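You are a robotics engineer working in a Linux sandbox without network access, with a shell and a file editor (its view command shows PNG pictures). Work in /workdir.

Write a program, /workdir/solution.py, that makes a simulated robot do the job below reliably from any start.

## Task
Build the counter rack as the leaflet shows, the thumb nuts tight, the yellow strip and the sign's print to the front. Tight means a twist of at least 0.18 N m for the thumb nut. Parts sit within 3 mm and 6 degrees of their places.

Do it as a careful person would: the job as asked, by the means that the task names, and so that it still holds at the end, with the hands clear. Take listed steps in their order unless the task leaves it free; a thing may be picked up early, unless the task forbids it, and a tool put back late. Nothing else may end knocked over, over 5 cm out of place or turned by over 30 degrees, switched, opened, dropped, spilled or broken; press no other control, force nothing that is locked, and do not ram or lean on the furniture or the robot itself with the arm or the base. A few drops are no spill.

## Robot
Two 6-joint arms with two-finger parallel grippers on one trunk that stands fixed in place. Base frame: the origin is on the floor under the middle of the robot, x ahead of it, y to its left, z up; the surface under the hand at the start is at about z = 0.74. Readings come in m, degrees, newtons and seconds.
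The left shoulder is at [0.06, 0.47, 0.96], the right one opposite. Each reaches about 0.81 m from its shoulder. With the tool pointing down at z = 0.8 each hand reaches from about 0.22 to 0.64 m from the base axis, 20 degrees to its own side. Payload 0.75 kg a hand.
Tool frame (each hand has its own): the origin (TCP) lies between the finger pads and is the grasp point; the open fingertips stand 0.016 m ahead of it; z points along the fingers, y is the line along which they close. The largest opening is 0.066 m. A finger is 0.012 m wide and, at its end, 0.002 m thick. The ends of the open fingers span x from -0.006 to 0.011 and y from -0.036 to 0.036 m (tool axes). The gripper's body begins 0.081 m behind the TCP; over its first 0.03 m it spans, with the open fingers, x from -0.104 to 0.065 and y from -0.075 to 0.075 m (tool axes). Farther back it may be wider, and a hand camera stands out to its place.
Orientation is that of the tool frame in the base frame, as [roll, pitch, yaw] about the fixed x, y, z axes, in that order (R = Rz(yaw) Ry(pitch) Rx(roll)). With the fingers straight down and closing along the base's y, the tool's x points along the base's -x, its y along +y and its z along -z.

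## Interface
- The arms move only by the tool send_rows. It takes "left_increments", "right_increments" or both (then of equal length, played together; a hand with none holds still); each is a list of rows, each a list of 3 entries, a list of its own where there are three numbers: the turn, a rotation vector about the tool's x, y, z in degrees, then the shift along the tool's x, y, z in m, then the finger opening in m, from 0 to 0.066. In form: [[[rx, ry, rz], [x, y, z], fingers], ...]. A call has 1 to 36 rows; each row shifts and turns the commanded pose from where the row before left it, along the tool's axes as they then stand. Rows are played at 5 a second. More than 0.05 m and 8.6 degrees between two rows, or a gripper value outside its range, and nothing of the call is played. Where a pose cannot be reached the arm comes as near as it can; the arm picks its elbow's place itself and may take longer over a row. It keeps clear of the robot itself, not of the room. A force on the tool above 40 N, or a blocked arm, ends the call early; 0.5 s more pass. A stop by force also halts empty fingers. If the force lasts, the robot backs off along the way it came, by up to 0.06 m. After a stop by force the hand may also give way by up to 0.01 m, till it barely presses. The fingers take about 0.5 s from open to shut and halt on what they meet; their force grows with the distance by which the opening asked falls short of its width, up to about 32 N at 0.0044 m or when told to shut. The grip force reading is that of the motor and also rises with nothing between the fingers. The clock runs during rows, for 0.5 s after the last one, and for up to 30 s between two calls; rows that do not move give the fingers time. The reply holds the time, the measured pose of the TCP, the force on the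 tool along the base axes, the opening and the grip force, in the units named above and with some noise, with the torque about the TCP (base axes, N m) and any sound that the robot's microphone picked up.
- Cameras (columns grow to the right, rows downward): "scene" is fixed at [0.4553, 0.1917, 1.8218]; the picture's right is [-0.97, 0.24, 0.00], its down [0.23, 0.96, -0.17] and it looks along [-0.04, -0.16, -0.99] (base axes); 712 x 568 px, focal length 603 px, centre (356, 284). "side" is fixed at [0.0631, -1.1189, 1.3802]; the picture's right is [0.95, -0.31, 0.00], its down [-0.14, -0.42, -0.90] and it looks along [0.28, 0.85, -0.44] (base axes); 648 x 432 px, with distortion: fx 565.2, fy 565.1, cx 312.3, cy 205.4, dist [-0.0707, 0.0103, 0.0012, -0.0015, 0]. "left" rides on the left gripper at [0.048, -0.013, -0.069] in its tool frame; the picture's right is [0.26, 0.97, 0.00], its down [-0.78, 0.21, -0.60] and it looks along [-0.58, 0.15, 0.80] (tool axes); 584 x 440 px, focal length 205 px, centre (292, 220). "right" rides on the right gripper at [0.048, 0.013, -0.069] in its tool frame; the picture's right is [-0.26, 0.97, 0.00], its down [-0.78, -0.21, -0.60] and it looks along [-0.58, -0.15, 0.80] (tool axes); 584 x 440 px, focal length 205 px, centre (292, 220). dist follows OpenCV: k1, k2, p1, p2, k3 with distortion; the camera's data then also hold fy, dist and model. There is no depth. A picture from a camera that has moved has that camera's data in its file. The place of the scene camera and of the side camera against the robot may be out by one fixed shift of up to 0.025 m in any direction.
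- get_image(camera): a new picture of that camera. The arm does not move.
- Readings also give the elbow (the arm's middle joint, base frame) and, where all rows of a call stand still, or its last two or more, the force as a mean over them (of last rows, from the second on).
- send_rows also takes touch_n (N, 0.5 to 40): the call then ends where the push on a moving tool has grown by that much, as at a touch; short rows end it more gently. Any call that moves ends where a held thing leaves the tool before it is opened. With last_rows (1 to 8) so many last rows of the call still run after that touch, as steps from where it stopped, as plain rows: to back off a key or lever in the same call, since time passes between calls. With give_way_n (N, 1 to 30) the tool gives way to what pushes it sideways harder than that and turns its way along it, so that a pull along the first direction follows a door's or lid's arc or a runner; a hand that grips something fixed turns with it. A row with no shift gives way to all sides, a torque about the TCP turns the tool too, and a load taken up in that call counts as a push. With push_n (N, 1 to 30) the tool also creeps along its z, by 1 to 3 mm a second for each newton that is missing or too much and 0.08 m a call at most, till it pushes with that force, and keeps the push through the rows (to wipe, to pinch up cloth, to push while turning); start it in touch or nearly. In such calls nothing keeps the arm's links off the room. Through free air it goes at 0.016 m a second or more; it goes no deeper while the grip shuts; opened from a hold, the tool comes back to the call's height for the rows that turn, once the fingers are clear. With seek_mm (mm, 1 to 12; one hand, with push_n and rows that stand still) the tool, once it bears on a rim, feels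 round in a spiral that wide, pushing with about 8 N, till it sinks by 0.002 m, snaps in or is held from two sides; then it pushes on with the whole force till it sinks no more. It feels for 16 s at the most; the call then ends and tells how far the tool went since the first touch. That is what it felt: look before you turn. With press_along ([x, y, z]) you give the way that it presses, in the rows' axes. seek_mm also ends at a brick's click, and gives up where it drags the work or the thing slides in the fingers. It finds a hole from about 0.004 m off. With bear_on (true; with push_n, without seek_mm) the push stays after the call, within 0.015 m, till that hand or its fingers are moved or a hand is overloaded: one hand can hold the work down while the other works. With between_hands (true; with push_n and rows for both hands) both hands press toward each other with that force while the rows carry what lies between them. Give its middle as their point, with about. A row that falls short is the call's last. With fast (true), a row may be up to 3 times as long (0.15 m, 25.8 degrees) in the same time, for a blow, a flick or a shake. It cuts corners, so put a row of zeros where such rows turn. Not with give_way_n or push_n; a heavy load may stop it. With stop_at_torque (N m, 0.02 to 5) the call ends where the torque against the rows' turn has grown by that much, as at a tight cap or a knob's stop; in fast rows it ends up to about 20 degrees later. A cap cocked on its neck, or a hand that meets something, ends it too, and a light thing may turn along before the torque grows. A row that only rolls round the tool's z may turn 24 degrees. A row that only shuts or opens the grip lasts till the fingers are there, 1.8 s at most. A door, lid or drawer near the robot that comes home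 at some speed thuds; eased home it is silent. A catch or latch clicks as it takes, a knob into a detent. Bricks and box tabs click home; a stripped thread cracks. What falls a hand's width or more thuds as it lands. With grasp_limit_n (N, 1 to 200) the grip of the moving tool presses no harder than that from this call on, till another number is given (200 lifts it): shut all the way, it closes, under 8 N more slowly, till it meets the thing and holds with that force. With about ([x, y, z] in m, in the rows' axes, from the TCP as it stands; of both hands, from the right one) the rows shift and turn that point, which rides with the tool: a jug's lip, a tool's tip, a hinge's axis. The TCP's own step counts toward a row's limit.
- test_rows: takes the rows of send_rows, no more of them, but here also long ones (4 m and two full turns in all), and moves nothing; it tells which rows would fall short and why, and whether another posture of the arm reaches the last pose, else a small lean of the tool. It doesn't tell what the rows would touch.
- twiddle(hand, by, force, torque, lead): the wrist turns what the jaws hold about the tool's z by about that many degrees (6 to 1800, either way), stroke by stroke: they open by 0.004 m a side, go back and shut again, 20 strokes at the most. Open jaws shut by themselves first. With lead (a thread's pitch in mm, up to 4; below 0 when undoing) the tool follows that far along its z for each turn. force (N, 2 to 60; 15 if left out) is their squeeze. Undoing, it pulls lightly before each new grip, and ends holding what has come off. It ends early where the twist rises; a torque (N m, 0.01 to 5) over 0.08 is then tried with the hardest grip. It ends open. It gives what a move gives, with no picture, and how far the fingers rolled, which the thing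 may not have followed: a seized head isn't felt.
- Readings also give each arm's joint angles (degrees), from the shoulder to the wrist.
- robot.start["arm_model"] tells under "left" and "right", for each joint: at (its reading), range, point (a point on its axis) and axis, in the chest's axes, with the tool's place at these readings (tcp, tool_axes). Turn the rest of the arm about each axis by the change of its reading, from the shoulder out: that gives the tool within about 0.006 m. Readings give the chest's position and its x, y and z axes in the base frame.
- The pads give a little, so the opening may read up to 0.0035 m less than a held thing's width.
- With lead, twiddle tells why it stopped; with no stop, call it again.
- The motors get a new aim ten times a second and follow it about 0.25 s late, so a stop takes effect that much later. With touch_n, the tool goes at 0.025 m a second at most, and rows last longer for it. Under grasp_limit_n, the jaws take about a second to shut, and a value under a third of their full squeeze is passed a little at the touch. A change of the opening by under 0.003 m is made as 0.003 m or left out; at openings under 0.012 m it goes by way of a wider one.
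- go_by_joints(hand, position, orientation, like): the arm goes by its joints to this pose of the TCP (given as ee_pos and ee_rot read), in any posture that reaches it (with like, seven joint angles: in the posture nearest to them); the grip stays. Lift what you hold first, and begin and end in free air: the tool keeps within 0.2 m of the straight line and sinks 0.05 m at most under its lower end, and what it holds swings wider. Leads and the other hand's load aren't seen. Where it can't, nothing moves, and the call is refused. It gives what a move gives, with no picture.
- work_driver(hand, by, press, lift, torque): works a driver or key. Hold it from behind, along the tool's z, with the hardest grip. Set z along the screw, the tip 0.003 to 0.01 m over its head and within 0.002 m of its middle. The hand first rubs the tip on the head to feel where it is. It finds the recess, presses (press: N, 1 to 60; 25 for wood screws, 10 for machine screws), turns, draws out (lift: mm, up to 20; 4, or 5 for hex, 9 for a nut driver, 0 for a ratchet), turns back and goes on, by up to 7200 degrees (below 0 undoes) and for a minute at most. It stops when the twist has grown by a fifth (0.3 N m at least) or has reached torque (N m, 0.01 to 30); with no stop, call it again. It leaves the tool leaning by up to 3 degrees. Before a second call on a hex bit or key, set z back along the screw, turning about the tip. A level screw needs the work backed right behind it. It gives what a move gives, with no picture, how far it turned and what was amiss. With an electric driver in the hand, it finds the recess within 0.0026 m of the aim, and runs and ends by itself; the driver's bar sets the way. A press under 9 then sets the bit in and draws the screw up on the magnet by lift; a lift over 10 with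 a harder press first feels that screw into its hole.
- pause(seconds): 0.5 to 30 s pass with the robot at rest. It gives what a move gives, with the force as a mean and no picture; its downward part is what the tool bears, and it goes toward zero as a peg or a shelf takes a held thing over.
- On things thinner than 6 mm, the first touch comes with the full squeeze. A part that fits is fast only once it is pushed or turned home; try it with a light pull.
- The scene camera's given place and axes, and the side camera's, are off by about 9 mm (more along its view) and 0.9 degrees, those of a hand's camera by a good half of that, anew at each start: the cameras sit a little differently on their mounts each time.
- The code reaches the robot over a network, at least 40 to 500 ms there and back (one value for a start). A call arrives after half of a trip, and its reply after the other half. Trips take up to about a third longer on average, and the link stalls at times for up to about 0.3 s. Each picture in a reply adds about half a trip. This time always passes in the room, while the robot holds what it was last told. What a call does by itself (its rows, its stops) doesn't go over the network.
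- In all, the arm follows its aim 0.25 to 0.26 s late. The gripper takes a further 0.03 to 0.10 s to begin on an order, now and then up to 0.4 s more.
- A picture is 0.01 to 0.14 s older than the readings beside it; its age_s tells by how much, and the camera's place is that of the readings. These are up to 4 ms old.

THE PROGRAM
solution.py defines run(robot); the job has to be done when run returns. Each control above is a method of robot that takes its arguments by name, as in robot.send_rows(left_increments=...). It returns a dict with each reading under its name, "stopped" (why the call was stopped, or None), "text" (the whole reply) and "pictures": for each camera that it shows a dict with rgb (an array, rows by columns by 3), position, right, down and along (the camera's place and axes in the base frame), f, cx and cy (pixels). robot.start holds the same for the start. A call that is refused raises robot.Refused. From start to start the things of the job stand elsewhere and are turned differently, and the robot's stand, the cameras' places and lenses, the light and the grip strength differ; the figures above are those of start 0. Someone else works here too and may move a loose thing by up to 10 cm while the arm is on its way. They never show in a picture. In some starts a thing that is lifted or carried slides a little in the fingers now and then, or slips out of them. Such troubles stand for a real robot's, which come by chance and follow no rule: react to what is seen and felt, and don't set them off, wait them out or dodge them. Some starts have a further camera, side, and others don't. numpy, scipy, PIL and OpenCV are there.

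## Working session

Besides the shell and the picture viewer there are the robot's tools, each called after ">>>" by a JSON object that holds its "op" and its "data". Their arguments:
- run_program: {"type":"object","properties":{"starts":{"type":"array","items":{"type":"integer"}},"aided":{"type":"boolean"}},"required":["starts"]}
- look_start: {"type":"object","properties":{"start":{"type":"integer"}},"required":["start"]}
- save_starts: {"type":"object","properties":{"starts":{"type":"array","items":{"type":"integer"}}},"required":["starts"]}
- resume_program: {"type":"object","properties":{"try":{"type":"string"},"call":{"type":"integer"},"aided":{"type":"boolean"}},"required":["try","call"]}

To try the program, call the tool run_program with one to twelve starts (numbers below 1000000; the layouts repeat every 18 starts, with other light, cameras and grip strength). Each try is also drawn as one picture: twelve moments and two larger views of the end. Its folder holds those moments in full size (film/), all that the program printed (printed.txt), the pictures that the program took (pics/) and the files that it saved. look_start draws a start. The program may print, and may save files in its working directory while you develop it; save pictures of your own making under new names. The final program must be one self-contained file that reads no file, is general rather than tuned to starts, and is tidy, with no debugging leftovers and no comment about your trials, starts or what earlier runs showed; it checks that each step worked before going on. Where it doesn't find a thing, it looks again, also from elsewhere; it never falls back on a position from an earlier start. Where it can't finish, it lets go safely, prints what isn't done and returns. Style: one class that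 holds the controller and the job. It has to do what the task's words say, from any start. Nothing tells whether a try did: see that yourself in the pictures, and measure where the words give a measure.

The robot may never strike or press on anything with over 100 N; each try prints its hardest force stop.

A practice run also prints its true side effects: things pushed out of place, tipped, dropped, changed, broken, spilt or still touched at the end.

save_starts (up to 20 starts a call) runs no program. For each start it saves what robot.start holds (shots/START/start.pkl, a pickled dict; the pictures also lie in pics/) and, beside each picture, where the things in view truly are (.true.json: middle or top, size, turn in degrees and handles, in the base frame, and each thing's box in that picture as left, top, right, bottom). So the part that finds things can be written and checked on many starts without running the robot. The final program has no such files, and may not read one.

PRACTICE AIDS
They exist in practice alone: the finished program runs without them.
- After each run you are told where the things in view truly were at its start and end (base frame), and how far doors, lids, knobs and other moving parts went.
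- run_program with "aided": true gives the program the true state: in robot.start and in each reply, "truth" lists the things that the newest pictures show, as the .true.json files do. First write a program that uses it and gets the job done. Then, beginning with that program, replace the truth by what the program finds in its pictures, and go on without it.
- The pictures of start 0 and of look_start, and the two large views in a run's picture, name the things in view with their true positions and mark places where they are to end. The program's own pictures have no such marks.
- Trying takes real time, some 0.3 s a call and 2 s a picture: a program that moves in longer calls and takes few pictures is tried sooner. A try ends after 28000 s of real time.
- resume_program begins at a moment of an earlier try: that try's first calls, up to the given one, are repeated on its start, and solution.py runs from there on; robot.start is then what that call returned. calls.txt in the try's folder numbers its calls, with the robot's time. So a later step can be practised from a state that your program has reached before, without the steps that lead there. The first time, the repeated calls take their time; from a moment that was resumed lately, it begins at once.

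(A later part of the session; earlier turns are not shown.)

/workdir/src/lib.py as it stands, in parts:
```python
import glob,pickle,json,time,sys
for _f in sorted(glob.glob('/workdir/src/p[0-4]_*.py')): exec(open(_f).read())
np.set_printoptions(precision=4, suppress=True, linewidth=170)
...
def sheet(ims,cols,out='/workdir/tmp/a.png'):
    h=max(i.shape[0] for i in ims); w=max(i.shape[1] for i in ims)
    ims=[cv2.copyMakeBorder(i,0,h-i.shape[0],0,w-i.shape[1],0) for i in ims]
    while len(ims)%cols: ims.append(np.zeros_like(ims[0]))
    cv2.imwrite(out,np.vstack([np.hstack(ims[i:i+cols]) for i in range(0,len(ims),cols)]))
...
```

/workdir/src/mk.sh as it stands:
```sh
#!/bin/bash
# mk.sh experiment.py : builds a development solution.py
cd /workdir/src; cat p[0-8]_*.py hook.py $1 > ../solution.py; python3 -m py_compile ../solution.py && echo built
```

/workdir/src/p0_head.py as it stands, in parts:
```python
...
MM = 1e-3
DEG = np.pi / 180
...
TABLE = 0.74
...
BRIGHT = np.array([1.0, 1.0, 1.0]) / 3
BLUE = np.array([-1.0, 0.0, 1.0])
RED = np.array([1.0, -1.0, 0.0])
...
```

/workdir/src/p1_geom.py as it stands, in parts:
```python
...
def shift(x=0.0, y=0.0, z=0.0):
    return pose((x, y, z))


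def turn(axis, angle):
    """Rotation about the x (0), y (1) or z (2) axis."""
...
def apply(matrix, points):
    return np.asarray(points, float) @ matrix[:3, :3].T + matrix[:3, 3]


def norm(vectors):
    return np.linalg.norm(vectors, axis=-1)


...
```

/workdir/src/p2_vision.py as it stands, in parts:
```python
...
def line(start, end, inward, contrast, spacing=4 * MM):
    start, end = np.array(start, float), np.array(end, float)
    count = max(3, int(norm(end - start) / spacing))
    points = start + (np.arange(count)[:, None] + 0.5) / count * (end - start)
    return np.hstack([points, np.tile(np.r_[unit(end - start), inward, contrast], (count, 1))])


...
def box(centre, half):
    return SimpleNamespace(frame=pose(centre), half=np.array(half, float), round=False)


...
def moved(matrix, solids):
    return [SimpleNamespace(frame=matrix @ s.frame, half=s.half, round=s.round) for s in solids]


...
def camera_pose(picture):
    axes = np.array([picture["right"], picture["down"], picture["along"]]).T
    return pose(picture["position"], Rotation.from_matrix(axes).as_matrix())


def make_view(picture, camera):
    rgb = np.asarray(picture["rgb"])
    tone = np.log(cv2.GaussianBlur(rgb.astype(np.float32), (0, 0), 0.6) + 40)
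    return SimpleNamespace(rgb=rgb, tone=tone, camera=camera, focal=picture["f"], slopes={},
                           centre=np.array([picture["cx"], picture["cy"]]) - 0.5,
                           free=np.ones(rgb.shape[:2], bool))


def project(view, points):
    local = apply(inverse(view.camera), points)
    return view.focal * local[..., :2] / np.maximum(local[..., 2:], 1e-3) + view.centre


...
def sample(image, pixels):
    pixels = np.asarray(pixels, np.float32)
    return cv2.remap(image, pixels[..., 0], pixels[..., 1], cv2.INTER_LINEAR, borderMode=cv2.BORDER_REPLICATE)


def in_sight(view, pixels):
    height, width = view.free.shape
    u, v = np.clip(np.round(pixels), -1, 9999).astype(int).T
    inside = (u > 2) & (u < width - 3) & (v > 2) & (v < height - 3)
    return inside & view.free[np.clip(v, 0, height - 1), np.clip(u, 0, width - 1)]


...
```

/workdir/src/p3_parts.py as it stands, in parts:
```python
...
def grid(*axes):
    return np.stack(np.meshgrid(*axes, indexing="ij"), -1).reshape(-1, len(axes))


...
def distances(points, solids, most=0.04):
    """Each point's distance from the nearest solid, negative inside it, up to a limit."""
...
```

View /workdir/tmp/a.png

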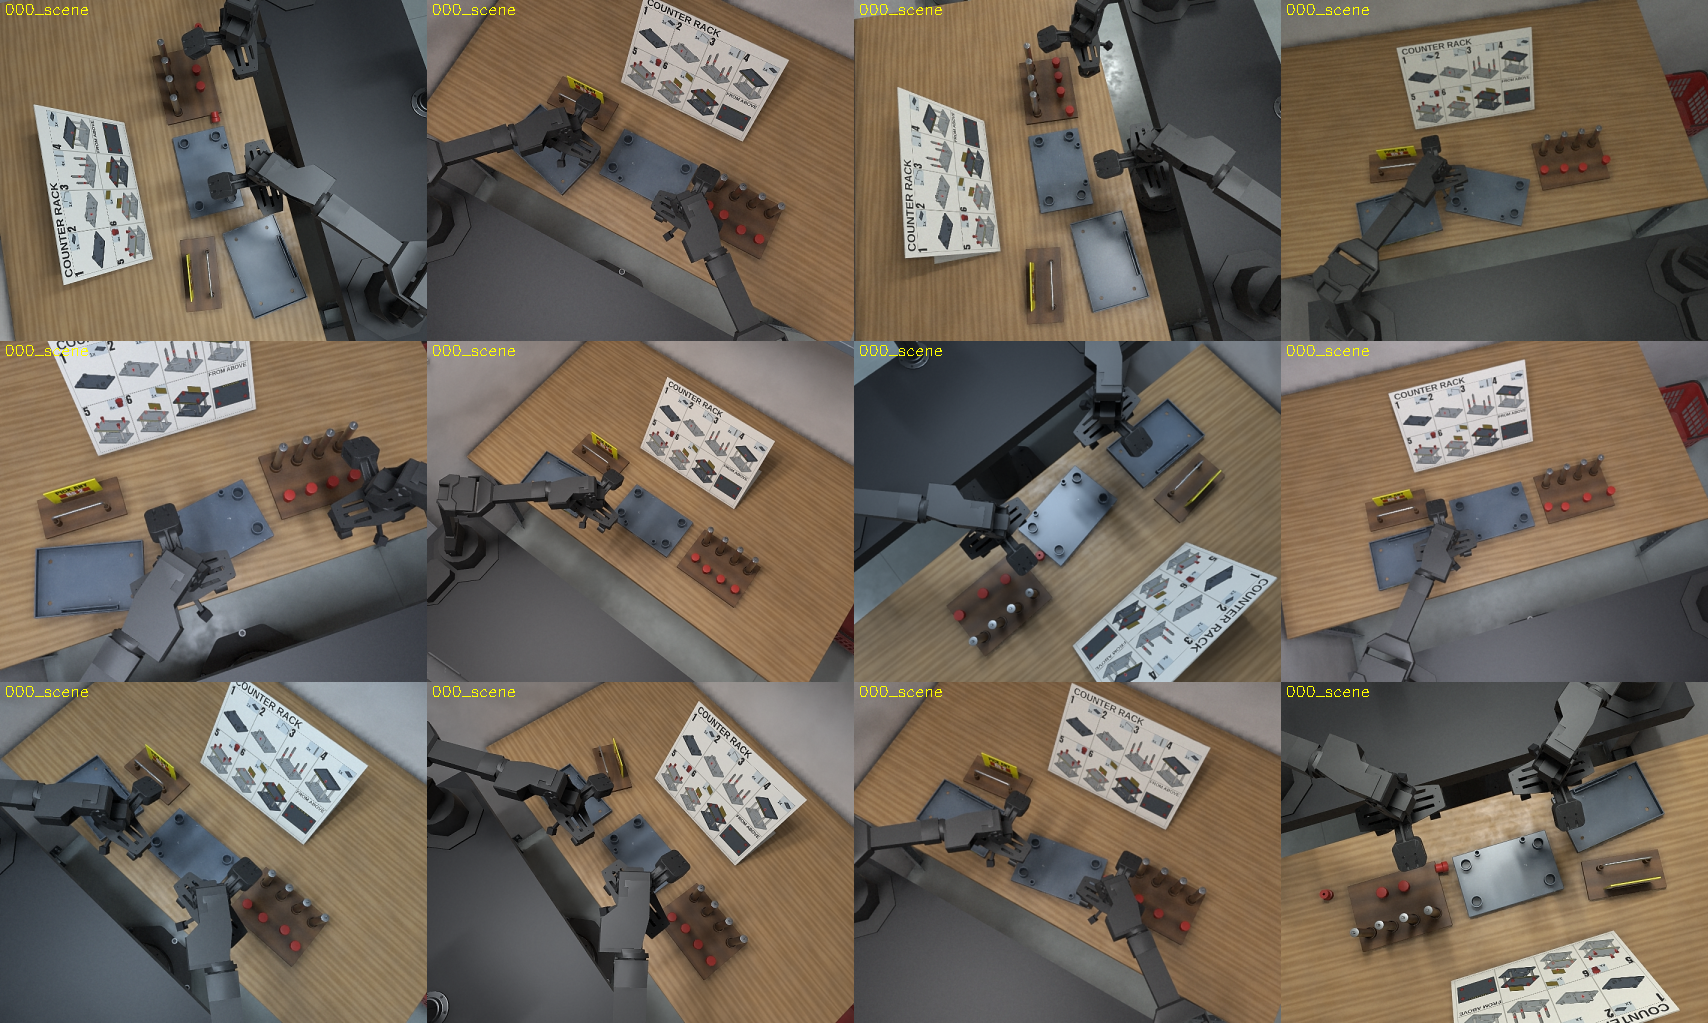

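```bash
cd /workdir/src; cat > p3b_survey.py <<'E'

# A plan is a picture redrawn from above, with a cell for each spot of the table.
CELL = 0.004
PLAN_CORNER, PLAN_SHAPE = np.array([0.1, -0.7]), (210, 375)


def make_plan(view, height):
    """The view's colours against those of the table, and which cells are seen and lie on the table."""
    spots = np.c_[PLAN_CORNER + CELL * grid(*map(np.arange, PLAN_SHAPE)), np.full(np.prod(PLAN_SHAPE), height)]
    pixels = project(view, spots)
    seen = in_sight(view, pixels).reshape(PLAN_SHAPE)
    tone = sample(view.tone, pixels.reshape(*PLAN_SHAPE, 2))
    warm = seen & (tone @ BLUE < np.quantile((tone @ BLUE)[seen], 0.3))
    tone -= np.median(tone[warm], 0)
    wood = seen & (np.abs(tone @ BLUE) < 0.14) & (tone @ RED < 0.12)
    top = cv2.convexHull(np.argwhere(max(patches(wood, 5), key=np.sum))[:, ::-1].astype(np.int32))
    table = cv2.fillConvexPoly(np.zeros(PLAN_SHAPE, np.uint8), top, 1) > 0
    return SimpleNamespace(tone=tone, seen=seen, wood=wood, table=table, spots=spots.reshape(*PLAN_SHAPE, 3))


def patches(mask, least):
    """The connected regions of a mask that are at least this many cells wide."""
    count, labels = cv2.connectedComponents(cv2.morphologyEx(mask.astype(np.uint8), cv2.MORPH_OPEN,
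                                                             np.ones((least, least), np.uint8)))
    return [labels == label for label in range(1, count)]


def rectangles(plan, mask, half, count):
    """Places at which a rectangle best covers a mask and leaves it at its sides, with their scores."""
    offsets = CELL * (grid(np.arange(85), np.arange(85)) - 42)
    yaws, scores = np.arange(0, 180, 4) * DEG, []
    for yaw in yaws:
        beyond = (np.abs(offsets @ turn(2, yaw)[:2, :2]) - half).max(1).reshape(85, 85)
        inside, border = beyond < 0, (beyond > 0) & (beyond < 0.014)
        scores.append(cv2.filter2D(mask.astype(np.float32), -1, inside / inside.sum() - border / border.sum(),
                                   borderType=cv2.BORDER_CONSTANT))
    best, found = np.max(scores, 0), []
    for _ in range(count):
        cell = np.unravel_index(best.argmax(), PLAN_SHAPE)
        found.append((best[cell], shift(*plan.spots[cell][:2], TABLE) @ turn(2, yaws[np.array(scores)[:, *cell].argmax()])))
        best[norm(plan.spots - plan.spots[cell]) < 1.6 * half[1]] = 0
    return found


def table_edge(plan):
    """How far ahead of the robot the table begins."""
    middle = plan.wood & plan.table & (np.abs(plan.spots[..., 1]) < 0.3)
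    return PLAN_CORNER[0] + CELL * np.quantile(middle.argmax(0)[middle.any(0)], 0.3)


def leaflet_place(plan):
    """The middle of the leaflet's foot, which is the near edge of the largest white patch."""
    white = plan.seen & (plan.tone @ BLUE > 0.15) & (plan.tone @ BRIGHT > 0) & plan.table
    spots = plan.spots[max(patches(cv2.dilate(white.astype(np.uint8), np.ones((3, 3), np.uint8)), 5), key=np.sum)]
    foot = spots[spots[:, 0] < spots[:, 0].min() + 0.03]
    return shift(foot[:, 0].min(), (foot[:, 1].min() + foot[:, 1].max()) / 2, TABLE) @ turn(2, -np.pi / 2)
E
sed -i 's/cat p\[0-8\]_\*.py/cat p[0-8]*_*.py/' mk.sh; sed -i 's#p\[0-4\]_\*.py#p[0-4]*_*.py#' lib.py; ls p[0-8]*_*.py
cat > ../tmp/t3.py <<'E'
import sys,os; sys.path.insert(0,'/workdir/src')
from lib import *
def scene(f):
    j=json.load(open(f[:-4]+'.json')); j['rgb']=cv2.imread(f)[...,::-1]; return make_view(j,camera_pose(j))
fs=[sorted(glob.glob(d+'/pics/*scene.png'))[1] for d in sorted(glob.glob('/workdir/runs/00[679]_*'))]+['/workdir/shots/%d/pics/000_scene.png'%n for n in (5,11,5004,8,13)]
if __name__=='__main__':
  ims=[]
  for f in fs:
    v=scene(f); t=time.time(); p=make_plan(v,TABLE+.012)
    blue=p.table&p.seen&(p.tone@BLUE>.2)&~((p.tone@BLUE<.42)&(p.tone@BRIGHT>.05)); dark=p.table&p.seen&(p.tone@BLUE<.2)&(p.tone@BRIGHT<-.2)
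    im=np.zeros((*PLAN_SHAPE,3),np.uint8); im[p.table]=40; im[p.wood&p.table]=(40,90,120); im[blue]=(200,100,0); im[dark]=(0,30,70); im[p.table&(p.tone@RED>.25)]=(0,0,255)
    R=[(r,(.125,.08)) for r in rectangles(p,blue,(.125,.08),2)]+[(r,(.115,.085)) for r in rectangles(p,dark,(.115,.085),1)]+[(r,(.1,.05)) for r in rectangles(p,dark,(.1,.05),2)]
    c=lambda q:tuple(((q[:2]-PLAN_CORNER)/CELL)[::-1].round().astype(int).tolist())
    for (sc,M),h in R: cv2.polylines(im,[np.array([c(apply(M,(a*h[0],b*h[1],0))) for a,b in((1,1),(1,-1),(-1,-1),(-1,1))])],True,(0,255,0))
    L=leaflet_place(p); cv2.line(im,c(apply(L,(.21,0,0))),c(apply(L,(-.21,0,0))),(255,255,255)); e=table_edge(p); cv2.line(im,c(np.array([e,-.5])),c(np.array([e,.5])),(255,0,255))
    print(f.split('/')[3],[round(float(r[0][0]),2) for r in R],round(e,3),L[:2,3],round(time.time()-t,2)); ims.append(im)
  sheet(ims,4)
E
cd ../tmp; python3 t3.py
```

```text
p0_head.py
p1_geom.py
p2_vision.py
p3_parts.py
p3b_survey.py
p4_styles.py
p5_control.py
p6_hands.py
006_start1 [0.83, 0.77, 0.68, 0.65, 0.57] 0.264 [0.68  0.028] 0.65
006_start14 [0.7, 0.69, 0.62, 0.53, 0.53] 0.284 [0.712 0.124] 0.64
006_start4 [0.66, 0.55, 0.47, 0.52, 0.48] 0.148 [0.572 0.096] 0.65
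006_start7 [0.78, 0.77, 0.63, 0.54, 0.51] 0.26 [0.68 0.07] 0.6
007_start0 [0.84, 0.84, 0.52, 0.65, 0.4] 0.224 [0.64  0.006] 1.04
007_start10 [0.81, 0.78, 0.7, 0.64, 0.6] 0.312 [0.732 0.08 ] 0.64
007_start16 [0.79, 0.77, 0.72, 0.56, 0.56] 0.296 [0.716 0.034] 0.54
007_start2 [0.82, 0.76, 0.52, 0.68, 0.58] 0.336 [0.756 0.05 ] 0.55
009_start4 [0.66, 0.54, 0.48, 0.53, 0.48] 0.148 [0.572 0.096] 0.64
009_start6 [0.64, 0.61, 0.47, 0.51, 0.33] 0.22 [0.644 0.1  ] 0.67
5 [0.71, 0.57, 0.69, 0.64, 0.49] 0.284 [0.704 0.03 ] 0.66
11 [0.84, 0.75, 0.63, 0.62, 0.56] 0.284 [0.692 0.052] 0.65
5004 [0.87, 0.7, 0.56, 0.6, 0.48] 0.24 [0.648 0.038] 0.55
8 [0.64, 0.57, 0.75, 0.6, 0.54] 0.34 [0.76  0.028] 0.64
13 [0.72, 0.58, 0.61, 0.71, 0.63] 0.352 [0.772 0.074] 0.63
```

View /workdir/tmp/a.png

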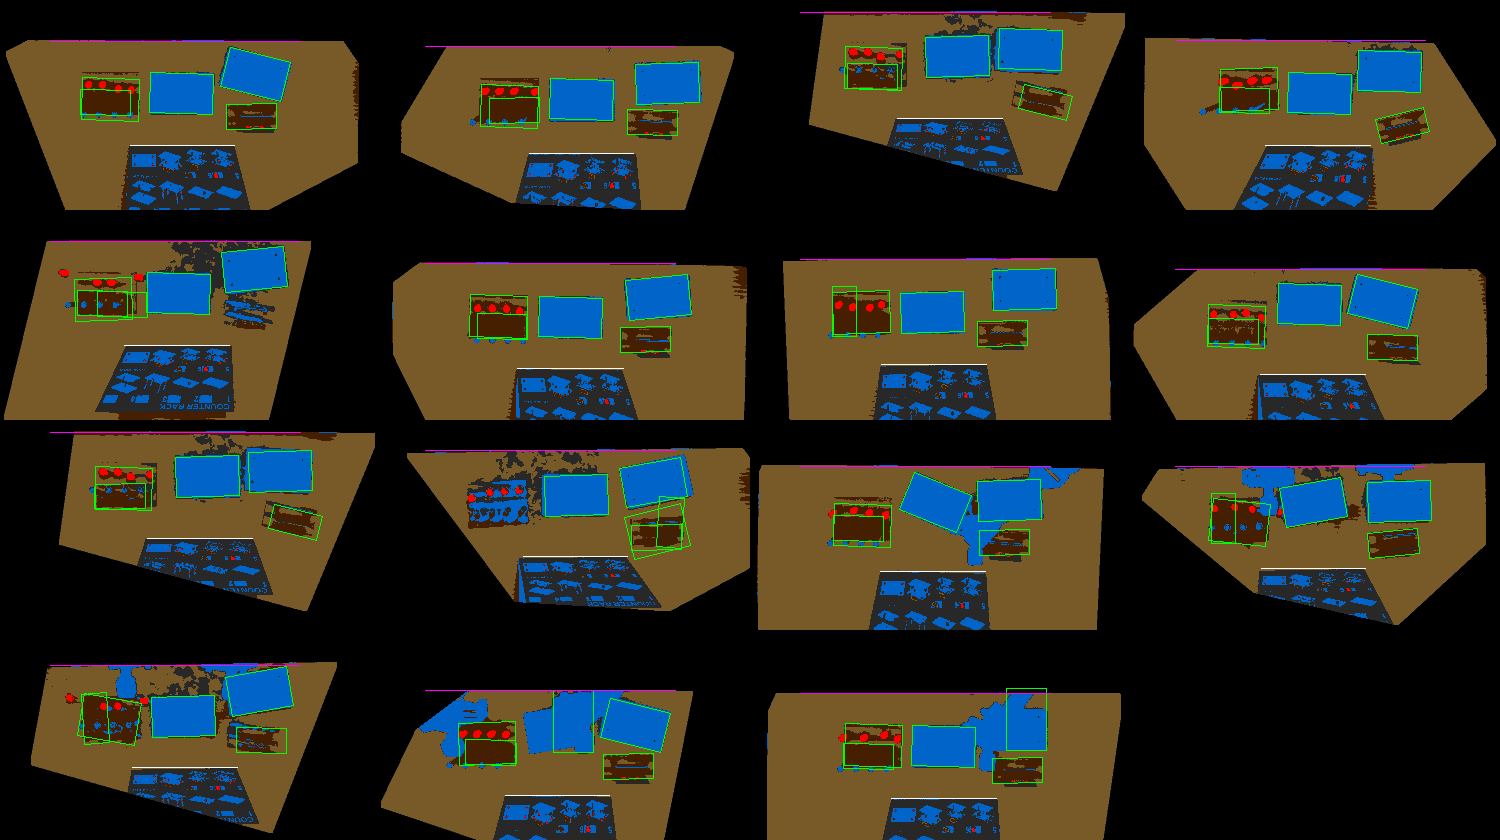

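```bash
cd /workdir/src; python3 - <<'E'
s=open('p3b_survey.py').read()
a=s.index('def rectangles'); b=s.index('def table_edge')
s=s[:a]+'''def best_rectangle(plan, contrast, step, half, taken):
    """The place of a rectangle whose sides best follow edges of this contrast, away from what is taken.

    The edges' flux through the sides is summed up as their divergence over the area.
    """
    image = cv2.GaussianBlur(plan.tone @ contrast, (0, 0), 1.2)
    change = np.array(np.gradient(image)) * plan.seen
    change /= np.hypot(np.hypot(*change), step / 6)
    flux = -np.gradient(change[0], axis=0) - np.gradient(change[1], axis=1)
    blocked = ~plan.table | (distances(plan.spots.reshape(-1, 3), taken) < -2 * MM).reshape(PLAN_SHAPE)
    image = (flux * CELL / (4 * sum(half)) - blocked * CELL ** 2 / np.prod(half)).astype(np.float32)
    offsets, best = CELL * (grid(np.arange(81), np.arange(81)) - 40), (-np.inf, None)
    for yaw in np.arange(-180, 0, 3) * DEG:
        beyond = (np.abs(offsets @ turn(2, yaw)[:2, :2]) - half).max(1).reshape(81, 81)
        scores = cv2.filter2D(image, -1, np.clip(0.5 - beyond / CELL, 0, 1))
        if scores.max() > best[0]:
            best = scores.max(), shift(*plan.spots.reshape(-1, 3)[scores.argmax(), :2], TABLE) @ turn(2, yaw)
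    return best


'''+s[b:]
open('p3b_survey.py','w').write(s)
t=open('../tmp/t3.py').read()
a=t.index("    R=["); b=t.index("    c=lambda")
t=t[:a]+'''    L=leaflet_place(p); taken=moved(L,[box((0,.15,0),(.21,.15,.1))]); R=[]
    for con,st,h in ((BLUE,.5,(.125,.08)),(BLUE,.5,(.125,.08)),(-BRIGHT,.25,(.115,.085)),(-BRIGHT,.25,(.1,.05))):
        r=best_rectangle(p,con,st,h,taken); R.append((r,h)); taken+=moved(r[1],[box((0,0,0),(*h,.1))])
    im=cv2.normalize(np.exp(p.tone[...,::-1]).clip(0,1.5),None,0,255,cv2.NORM_MINMAX).astype(np.uint8)
'''+t[b:]
open('../tmp/t3.py','w').write(t)
E
cd ../tmp; python3 t3.py
```

```text
006_start1 [0.8, 0.8, 0.71, 0.68] 0.264 [0.68  0.028] 1.71
006_start14 [0.76, 0.76, 0.65, 0.55] 0.284 [0.712 0.124] 1.57
006_start4 [0.6, 0.56, 0.53, 0.57] 0.148 [0.572 0.096] 1.56
006_start7 [0.79, 0.75, 0.69, 0.62] 0.26 [0.68 0.07] 1.56
007_start0 [0.76, 0.69, 0.67, 0.74] 0.224 [0.64  0.006] 1.52
007_start10 [0.81, 0.81, 0.79, 0.64] 0.312 [0.732 0.08 ] 1.51
007_start16 [0.79, 0.79, 0.72, 0.69] 0.296 [0.716 0.034] 1.6
007_start2 [0.78, 0.78, 0.7, 0.7] 0.336 [0.756 0.05 ] 1.57
009_start4 [0.61, 0.56, 0.54, 0.57] 0.148 [0.572 0.096] 2.02
009_start6 [0.71, 0.66, 0.47, 0.67] 0.22 [0.644 0.1  ] 1.51
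5 [0.73, 0.58, 0.75, 0.43] 0.284 [0.704 0.03 ] 1.52
11 [0.71, 0.66, 0.64, 0.71] 0.284 [0.692 0.052] 1.62
5004 [0.69, 0.67, 0.51, 0.7] 0.24 [0.648 0.038] 1.49
8 [0.69, 0.5, 0.62, 0.6] 0.34 [0.76  0.028] 1.62
13 [0.71, 0.52, 0.76, 0.54] 0.352 [0.772 0.074] 1.69
```

View /workdir/tmp/a.png

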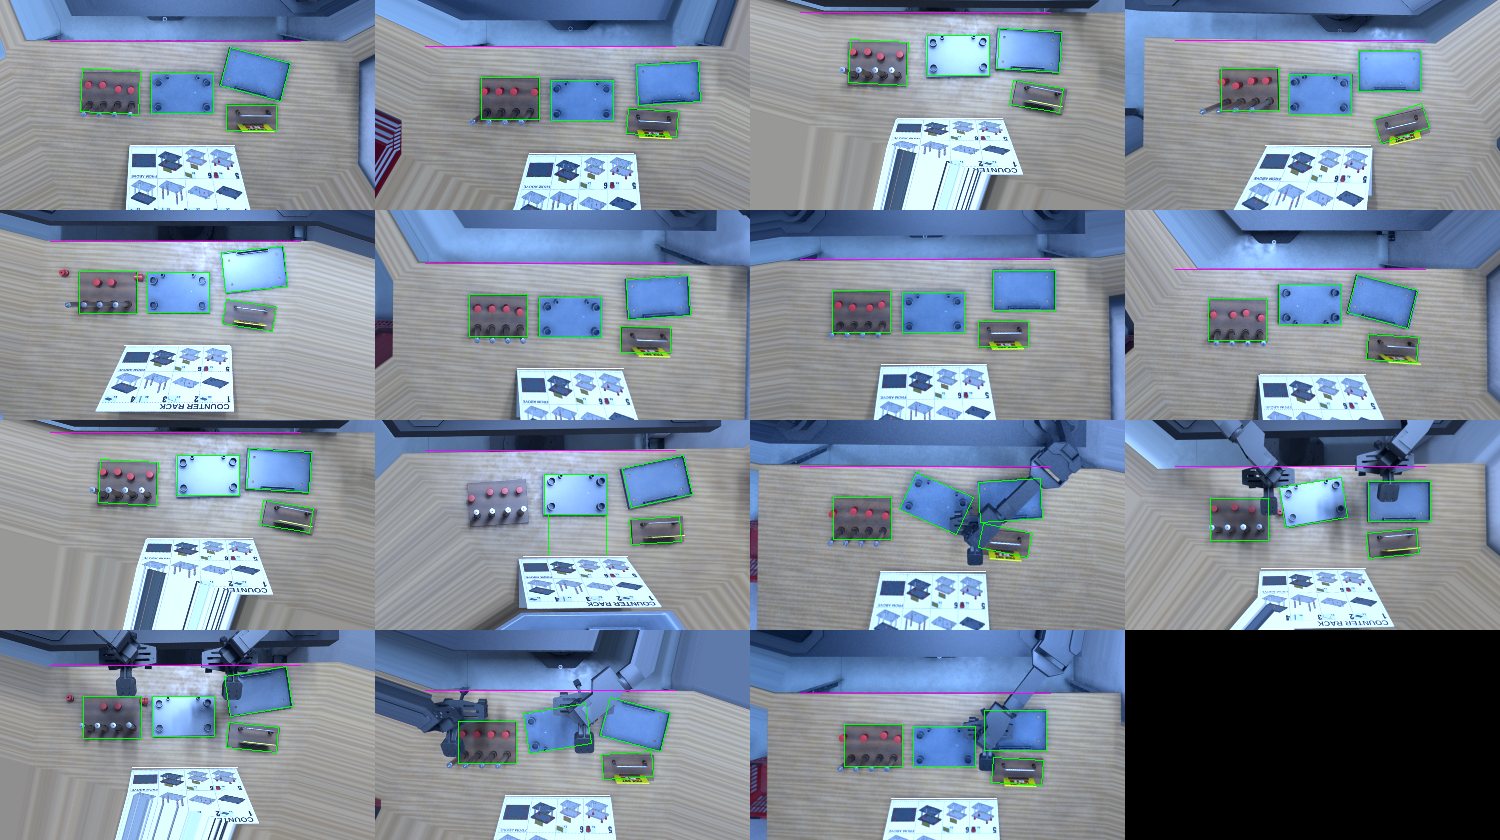

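```bash
cd /workdir/src; wc -l *.py; cat mk.sh; cat p0_head.py p1_geom.py
```

```text
    2 an1.py
   41 f1.py
   30 fake.py
   93 hook.py
   69 lib.py
   40 p0_head.py
  123 p1_geom.py
  244 p2_vision.py
  245 p3_parts.py
   59 p3b_survey.py
   25 p4_styles.py
  341 p5_control.py
  103 p6_hands.py
   34 x1.py
   29 x2.py
   34 x3.py
   29 x4.py
   31 x5.py
   26 x6.py
   22 x7.py
   20 x8.py
 1640 total
#!/bin/bash
# mk.sh experiment.py : builds a development solution.py
cd /workdir/src; cat p[0-8]*_*.py hook.py $1 > ../solution.py; python3 -m py_compile ../solution.py && echo built
"""Builds the counter rack: guard, posts, top pan, thumb nuts and sign, in the leaflet's order.

Poses are 4x4 matrices, lengths metres and angles radians. A part's own frame has x along its
length, y towards its rear and z up, with the origin in the middle of its underside.
"""
from types import SimpleNamespace

import cv2
import numpy as np
from scipy.optimize import least_squares
from scipy.spatial.transform import Rotation

MM = 1e-3
DEG = np.pi / 180
UP = np.array([0.0, 0.0, 1.0])
TABLE = 0.74

# The arms.
HANDS = ("left", "right")
OTHER = {"left": "right", "right": "left"}
SIDE = {"left": 1, "right": -1}
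SHOULDER = {hand: np.array([0.06, 0.47 * SIDE[hand], 0.96]) for hand in HANDS}
UPPER_ARM = np.array([0.05955, 0.0, 0.3])
FOREARM = 0.3
HAND_LENGTH = 0.1997
REACH = 0.592
JOINT_LOW = np.array([-170, -100, 13, -168, 10, -168]) * DEG
JOINT_HIGH = np.array([170, 68, 165, 168, 120, 168]) * DEG
STIFFNESS = np.array([43.0, 106.0, 140.0, 10.0, 37.0, 10.0])
OPEN = 0.066
LENS = np.array([0.048, 0.0, -0.069])
PINCH = np.array([0.003, 0.0, 0.008])

# Colour contrasts, as weights on the logarithms of red, green and blue.
BRIGHT = np.array([1.0, 1.0, 1.0]) / 3
BLUE = np.array([-1.0, 0.0, 1.0])
RED = np.array([1.0, -1.0, 0.0])
YELLOW = np.array([0.0, 1.0, -1.0])
ANY = np.zeros(3)


def pose(position=(0, 0, 0), rotation=None):
    matrix = np.eye(4)
    matrix[:3, 3] = position
    if rotation is not None:
        matrix[:3, :3] = rotation
    return matrix


def shift(x=0.0, y=0.0, z=0.0):
    return pose((x, y, z))


def turn(axis, angle):
    """Rotation about the x (0), y (1) or z (2) axis."""
    matrix = np.eye(4)
    i, j = (axis + 1) % 3, (axis + 2) % 3
    matrix[i, i] = matrix[j, j] = np.cos(angle)
    matrix[j, i], matrix[i, j] = np.sin(angle), -np.sin(angle)
    return matrix


def inverse(matrix):
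    return pose(-matrix[:3, :3].T @ matrix[:3, 3], matrix[:3, :3].T)


def from_twist(twist):
    return pose(twist[:3], Rotation.from_rotvec(twist[3:]).as_matrix())


def to_twist(matrix):
    return np.r_[matrix[:3, 3], Rotation.from_matrix(matrix[:3, :3]).as_rotvec()]


def apply(matrix, points):
    return np.asarray(points, float) @ matrix[:3, :3].T + matrix[:3, 3]


def norm(vectors):
    return np.linalg.norm(vectors, axis=-1)


def unit(vectors):
    return vectors / (norm(vectors)[..., None] + 1e-12)


def wrap(angle, period=2 * np.pi):
    return (angle + period / 2) % period - period / 2


def heading(vector):
    return np.arctan2(vector[1], vector[0])


def angle_between(a, b):
    return np.arccos(np.clip(unit(a) @ unit(b), -1, 1))


def level(matrix, height=None):
    """The upright pose with the same place and heading."""
    x, y, z = matrix[:3, 3]
    return shift(x, y, z if height is None else height) @ turn(2, heading(matrix[:3, 0]))


def blend(a, b, share):
    return a @ from_twist(share * to_twist(inverse(a) @ b))


def forward(hand, q):
    """Tool pose for six joint angles."""
    elbow = pose(SHOULDER[hand]) @ turn(2, q[0]) @ turn(1, q[1]) @ pose(UPPER_ARM)
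    wrist = elbow @ turn(1, q[2] - np.pi / 2) @ shift(FOREARM)
    tool = turn(0, q[3]) @ turn(1, q[4]) @ turn(0, q[5]) @ turn(1, np.pi / 2)
    return wrist @ tool @ shift(z=HAND_LENGTH)


def to_wrist(hand, tool):
    """Vector from the shoulder to the wrist."""
    return tool[:3, 3] - HAND_LENGTH * tool[:3, 2] - SHOULDER[hand]


def backward(hand, tool):
    """Joint angles for a tool pose, with the elbow up and the wrist bent downwards."""
    wrist, upper = to_wrist(hand, tool), norm(UPPER_ARM)
    crank = np.arctan2(UPPER_ARM[0], UPPER_ARM[2])
    bend = np.arccos(np.clip((wrist @ wrist - upper ** 2 - FOREARM ** 2) / (2 * upper * FOREARM), -1, 1))
    waist, elbow = heading(wrist), bend + crank
    shoulder = (np.arctan2(norm(wrist[:2]), wrist[2]) - crank
                - np.arctan2(FOREARM * np.sin(bend), upper + FOREARM * np.cos(bend)))
    rest = inverse(turn(2, waist) @ turn(1, shoulder + elbow - np.pi / 2)) @ tool @ turn(1, -np.pi / 2)
    return np.array([waist, shoulder, elbow, np.arctan2(rest[1, 0], -rest[2, 0]),
                     np.arccos(np.clip(rest[0, 0], -1, 1)), np.arctan2(rest[0, 1], rest[0, 2])])


def reachable(hand, tool, reach=REACH):
    q = backward(hand, tool)
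    return norm(to_wrist(hand, tool)) <= reach and (q > JOINT_LOW).all() and (q < JOINT_HIGH).all()


def jacobian(hand, q, point):
    """Motion of a point that rides with the tool, and the tool's turning, per joint angle."""
    tool = forward(hand, q)
    columns = []
    for step in np.eye(6) * 1e-6:
        moved = forward(hand, q + step) @ inverse(tool)
        columns.append(np.r_[apply(moved, point) - point, to_twist(moved)[3:]] / 1e-6)
    return np.array(columns).T


def lag(q, way):
    """How far each joint's aim has to lead for the joint to move forwards (1) or backwards (-1)."""
    lean = q[1] / DEG
    ahead = np.array([0.16, -0.007 * lean, 0.25, 0.22, 0.3, 0.18])
    behind = np.array([-0.19, -1.85 - 0.027 * lean, -0.85, -0.12, -0.38, -0.18])
    return ((ahead + behind) / 2 + way * (ahead - behind) / 2) * DEG


def pointing(hand, position, yaw, tilt=0.0):
    """Tool pose with the fingers down, its x at this heading, then tilted away from the shoulder."""
    outward = heading(np.asarray(position) - SHOULDER[hand])
    lean = turn(2, outward) @ turn(1, -tilt) @ turn(2, -outward)
    return pose(position) @ lean @ turn(2, yaw) @ turn(0, np.pi)
```

```bash
cd /workdir/src; cat p2_vision.py
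```

```text
# An outline is an array of edge samples: point, direction along the edge, direction across it,
# and the contrast that rises in that direction (ANY where its sign isn't known).

def line(start, end, inward, contrast, spacing=4 * MM):
    start, end = np.array(start, float), np.array(end, float)
    count = max(3, int(norm(end - start) / spacing))
    points = start + (np.arange(count)[:, None] + 0.5) / count * (end - start)
    return np.hstack([points, np.tile(np.r_[unit(end - start), inward, contrast], (count, 1))])


def ring(centre, radius, contrast, count=24):
    angles = (np.arange(count) + 0.5) * 2 * np.pi / count
    out = np.c_[np.cos(angles), np.sin(angles), np.zeros(count)]
    return np.hstack([centre + radius * out, np.cross(UP, out), -out, np.tile(contrast, (count, 1))])


def rectangle(centre, half_x, half_y, contrast, spacing=5 * MM):
    corners = centre + np.array([[-1, -1, 0], [1, -1, 0], [1, 1, 0], [-1, 1, 0]]) * [half_x, half_y, 0]
    return np.vstack([line(a, b, np.cross(UP, unit(b - a)), contrast, spacing)
                      for a, b in zip(corners, np.roll(corners, -1, 0))])


def rod(start, end, radius, eye, contrast, spacing=4 * MM):
    """The two sides of a round bar as seen from the eye."""
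    start, end = np.array(start, float), np.array(end, float)
    axis = unit(end - start)
    towards = eye - start - (eye - start) @ axis * axis
    near = min(radius / norm(towards), 0.99)
    sides = []
    for sign in (1, -1):
        out = near * unit(towards) + sign * np.sqrt(1 - near ** 2) * np.cross(axis, unit(towards))
        sides.append(line(start + radius * out, end + radius * out, -out, contrast, spacing))
    return np.vstack(sides)


def facing(samples, eye):
    """Which samples lie on a side that is turned to the eye."""
    return ((eye - samples[:, :3]) * samples[:, 6:9]).sum(1) < 0


def placed(matrix, samples):
    rotation = matrix[:3, :3].T
    return np.hstack([apply(matrix, samples[:, :3]), samples[:, 3:6] @ rotation,
                      samples[:, 6:9] @ rotation, samples[:, 9:]])


def box(centre, half):
    return SimpleNamespace(frame=pose(centre), half=np.array(half, float), round=False)


def drum(x, y, low, high, radius):
    return SimpleNamespace(frame=shift(x, y, (low + high) / 2),
                           half=np.array([radius, radius, (high - low) / 2]), round=True)


def moved(matrix, solids):
    return [SimpleNamespace(frame=matrix @ s.frame, half=s.half, round=s.round) for s in solids]


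def hidden(points, eye, solids, margin=-0.4 * MM):
    """Which points lie behind one of the solids."""
    result = np.zeros(len(points), bool)
    for solid in solids:
        local, half = inverse(solid.frame), solid.half + margin
        start = apply(local, eye)
        ray = apply(local, points) - start + 1e-12
        first, last = (-half - start) / ray, (half - start) / ray
        enter, leave = np.minimum(first, last).max(1), np.maximum(first, last).min(1)
        if solid.round:
            square = (ray[:, :2] ** 2).sum(1)
            middle = -(ray[:, :2] @ start[:2]) / square
            chord = middle ** 2 - (start[:2] @ start[:2] - half[0] ** 2) / square
            root = np.sqrt(np.maximum(chord, 0))
            enter, leave = np.maximum(enter, middle - root), np.minimum(leave, middle + root)
        result |= np.maximum(enter, 0) < np.minimum(leave, 1)
    return result


def camera_pose(picture):
    axes = np.array([picture["right"], picture["down"], picture["along"]]).T
    return pose(picture["position"], Rotation.from_matrix(axes).as_matrix())


def make_view(picture, camera):
    rgb = np.asarray(picture["rgb"])
    tone = np.log(cv2.GaussianBlur(rgb.astype(np.float32), (0, 0), 0.6) + 40)
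    return SimpleNamespace(rgb=rgb, tone=tone, camera=camera, focal=picture["f"], slopes={},
                           centre=np.array([picture["cx"], picture["cy"]]) - 0.5,
                           free=np.ones(rgb.shape[:2], bool))


def project(view, points):
    local = apply(inverse(view.camera), points)
    return view.focal * local[..., :2] / np.maximum(local[..., 2:], 1e-3) + view.centre


def rays(view, pixels):
    pixels = np.asarray(pixels, float)
    local = np.concatenate([(pixels - view.centre) / view.focal, np.ones(pixels.shape[:-1] + (1,))], -1)
    return unit(local @ view.camera[:3, :3].T)


def on_plane(view, pixels, height):
    ray, eye = rays(view, pixels), view.camera[:3, 3]
    return eye + ray * ((height - eye[2]) / np.minimum(ray[..., 2:], -1e-3))


def sample(image, pixels):
    pixels = np.asarray(pixels, np.float32)
    return cv2.remap(image, pixels[..., 0], pixels[..., 1], cv2.INTER_LINEAR, borderMode=cv2.BORDER_REPLICATE)


def in_sight(view, pixels):
    height, width = view.free.shape
    u, v = np.clip(np.round(pixels), -1, 9999).astype(int).T
    inside = (u > 2) & (u < width - 3) & (v > 2) & (v < height - 3)
    return inside & view.free[np.clip(v, 0, height - 1), np.clip(u, 0, width - 1)]


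def edges_in(view, outline, place, solids=()):
    """The outline's unhidden samples, with their pixels and their normals in the picture."""
    eye = view.camera[:3, 3]
    samples = placed(place, outline(apply(inverse(place), eye)))
    samples = samples[~hidden(samples[:, :3], eye, solids, MM)]
    points = samples[:, :3]
    pixels = project(view, points)
    along = unit(project(view, points + 1e-4 * samples[:, 3:6]) - pixels)
    normals = along[:, ::-1] * [1, -1]
    inward = project(view, points + 1e-4 * samples[:, 6:9]) - pixels
    normals *= np.where((inward * normals).sum(1) < 0, -1, 1)[:, None]
    return samples, pixels, normals


def response(change, contrast):
    return np.where(contrast.any(-1), (change * contrast).sum(-1), norm(change) / np.sqrt(3))


def find_edges(view, pixels, normals, contrasts, width):
    """Looks along each normal for the best edge of the right kind; gives offsets and strengths."""
    steps = np.arange(-np.ceil(width) - 1, np.ceil(width) + 1.01, 0.5)
    across = pixels[:, None] + steps[:, None] * normals[:, None]
    along = normals[:, None, ::-1] * [1, -1]
    profile = sum(sample(view.tone, across + k * along) for k in (-1, 0, 1)) / 3
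    strength = response(profile[:, 2:] - profile[:, :-2], contrasts[:, None])
    before, peak, after = strength[:, :-2], strength[:, 1:-1], strength[:, 2:]
    score = peak * ((peak >= before) & (peak > after)) * np.exp(-0.75 * (steps[2:-2] / width) ** 2)
    best = np.arange(len(pixels)), score.argmax(1)
    curve = np.minimum(before[best] - 2 * peak[best] + after[best], -1e-9)
    offsets = steps[2:-2][best[1]] + np.clip(0.25 * (before[best] - after[best]) / curve, -0.5, 0.5)
    return offsets, np.where(score[best] > 0, peak[best], 0)


def adjoint(place, frame):
    """Converts twists of a frame into twists of a pose that moves with it."""
    relative = inverse(place) @ frame
    rotation, offset = relative[:3, :3], relative[:3, 3]
    return np.block([[rotation, np.cross(offset, rotation.T).T], [np.zeros((3, 3)), rotation]])


def spread(place, frame, shifts, turns):
    """Uncertainty of a pose (mm and degrees, in the axes of a frame) as twists in the pose's own frame."""
    return adjoint(place, frame) * np.r_[np.broadcast_to(shifts, 3) * MM, np.broadcast_to(turns, 3) * DEG]


def combined(*bases):
    """Independent uncertainties as one, in six columns."""
    axes, sizes, _ = np.linalg.svd(np.hstack(bases), full_matrices=False)
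    return axes * sizes


def slope(view, scale):
    if scale not in view.slopes:
        smooth = cv2.GaussianBlur(view.tone, (0, 0), scale)
        change = np.stack([cv2.Sobel(smooth, -1, 1, 0), cv2.Sobel(smooth, -1, 0, 1)], 2) * (0.3 * scale)
        change[~view.free] = change[[0, -1]] = change[:, [0, -1]] = 0
        view.slopes[scale] = change
    return view.slopes[scale]


def seek(views, outline, place, basis, solids=(), scales=(4, 3, 2, 1.5, 1), tries=1000):
    """Coarse alignment of an outline: a random search that narrows in on the strongest edges."""
    rng = np.random.default_rng(0)
    size = basis.shape[1]
    best, middle, cover = np.zeros(size), np.zeros(size), np.eye(size)
    for scale in scales:
        draws = rng.multivariate_normal(middle, cover, tries)
        draws[0] = best
        twists = draws @ basis.T
        rotations = Rotation.from_rotvec(twists[:, 3:]).as_matrix().transpose(0, 2, 1)
        score = -0.25 * (draws ** 2).sum(1)
        guess = place @ from_twist(twists[0])
        for view in views:
            samples, pixels, normals = edges_in(view, outline, guess, solids)
            near = np.flatnonzero((np.abs(pixels - view.centre) < view.centre + 20).all(1))
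            near = near[::1 + len(near) // 300]
            points = apply(inverse(guess), samples[near, :3]) @ rotations + twists[:, None, :3]
            cells = np.clip(project(view, apply(place, points)) + 0.5, 0, np.array(view.free.shape[::-1]) - 1)
            change = slope(view, scale)[cells[..., 1].astype(int), cells[..., 0].astype(int)]
            across = np.einsum("knac,na->knc", change, normals[near])
            score += np.tanh(response(across, samples[near, 9:]) / 0.2).sum(1)
        elite = draws[np.argsort(-score)[:tries // 40]]
        best, middle, cover = elite[0], elite.mean(0), 1.5 * np.cov(elite.T) + 1e-3 * np.eye(size)
    return best


def fit(views, outline, place, basis, solids=(), start=None, widths=(4, 3, 2, 2, 1.5, 1.5)):
    """Fine alignment of an outline with the edges in the views.

    Gives the pose, how many samples found their edge and what share of the visible ones that is,
    what the edges tell about a twist of the pose (an information matrix) and the doubt that remains.
    """
    state = np.zeros(basis.shape[1]) if start is None else start.copy()
    for width in widths:
        current = place @ from_twist(basis @ state)
        information, pull, count, visible = np.zeros((6, 6)), np.zeros(6), 0, 0
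        for view in views:
            samples, pixels, normals = edges_in(view, outline, current, solids)
            seen = in_sight(view, pixels)
            if not seen.any():
                continue
            samples, pixels, normals = samples[seen], pixels[seen], normals[seen]
            offsets, strength = find_edges(view, pixels, normals, samples[:, 9:], width)
            local = apply(inverse(current), samples[:, :3])
            rates = np.array([((project(view, apply(current @ from_twist(step), local)) - pixels) * normals).sum(1)
                              for step in np.eye(6) * 1e-6]).T / 1e-6
            noise = max(0.35, width / 4)
            weight = np.clip(strength / 0.06, 0, 1) ** 2 / (noise * (1 + (offsets / noise) ** 2)) ** 2
            information += rates.T @ (rates * weight[:, None])
            pull += rates.T @ (weight * offsets)
            count += int(((np.abs(offsets) < 0.8) & (strength > 0.025)).sum())
            visible += len(samples)
        sureness = basis.T @ information @ basis + np.eye(len(state))
        state += np.linalg.solve(sureness, basis.T @ pull - state)
    doubt = basis @ np.linalg.cholesky(np.linalg.inv((sureness + 3 * np.eye(len(state))) / 4))
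    return SimpleNamespace(place=place @ from_twist(basis @ state), count=count, share=count / max(visible, 1),
                           information=information, doubt=doubt, strain=norm(state))


def locate(views, outline, place, basis, solids=()):
    """The better of a fit from the expected pose and one from a coarse search round it."""
    starts = None, seek(views, outline, place, basis, solids)
    return max((fit(views, outline, place, basis, solids, start) for start in starts), key=lambda f: f.count - f.strain ** 2)
```

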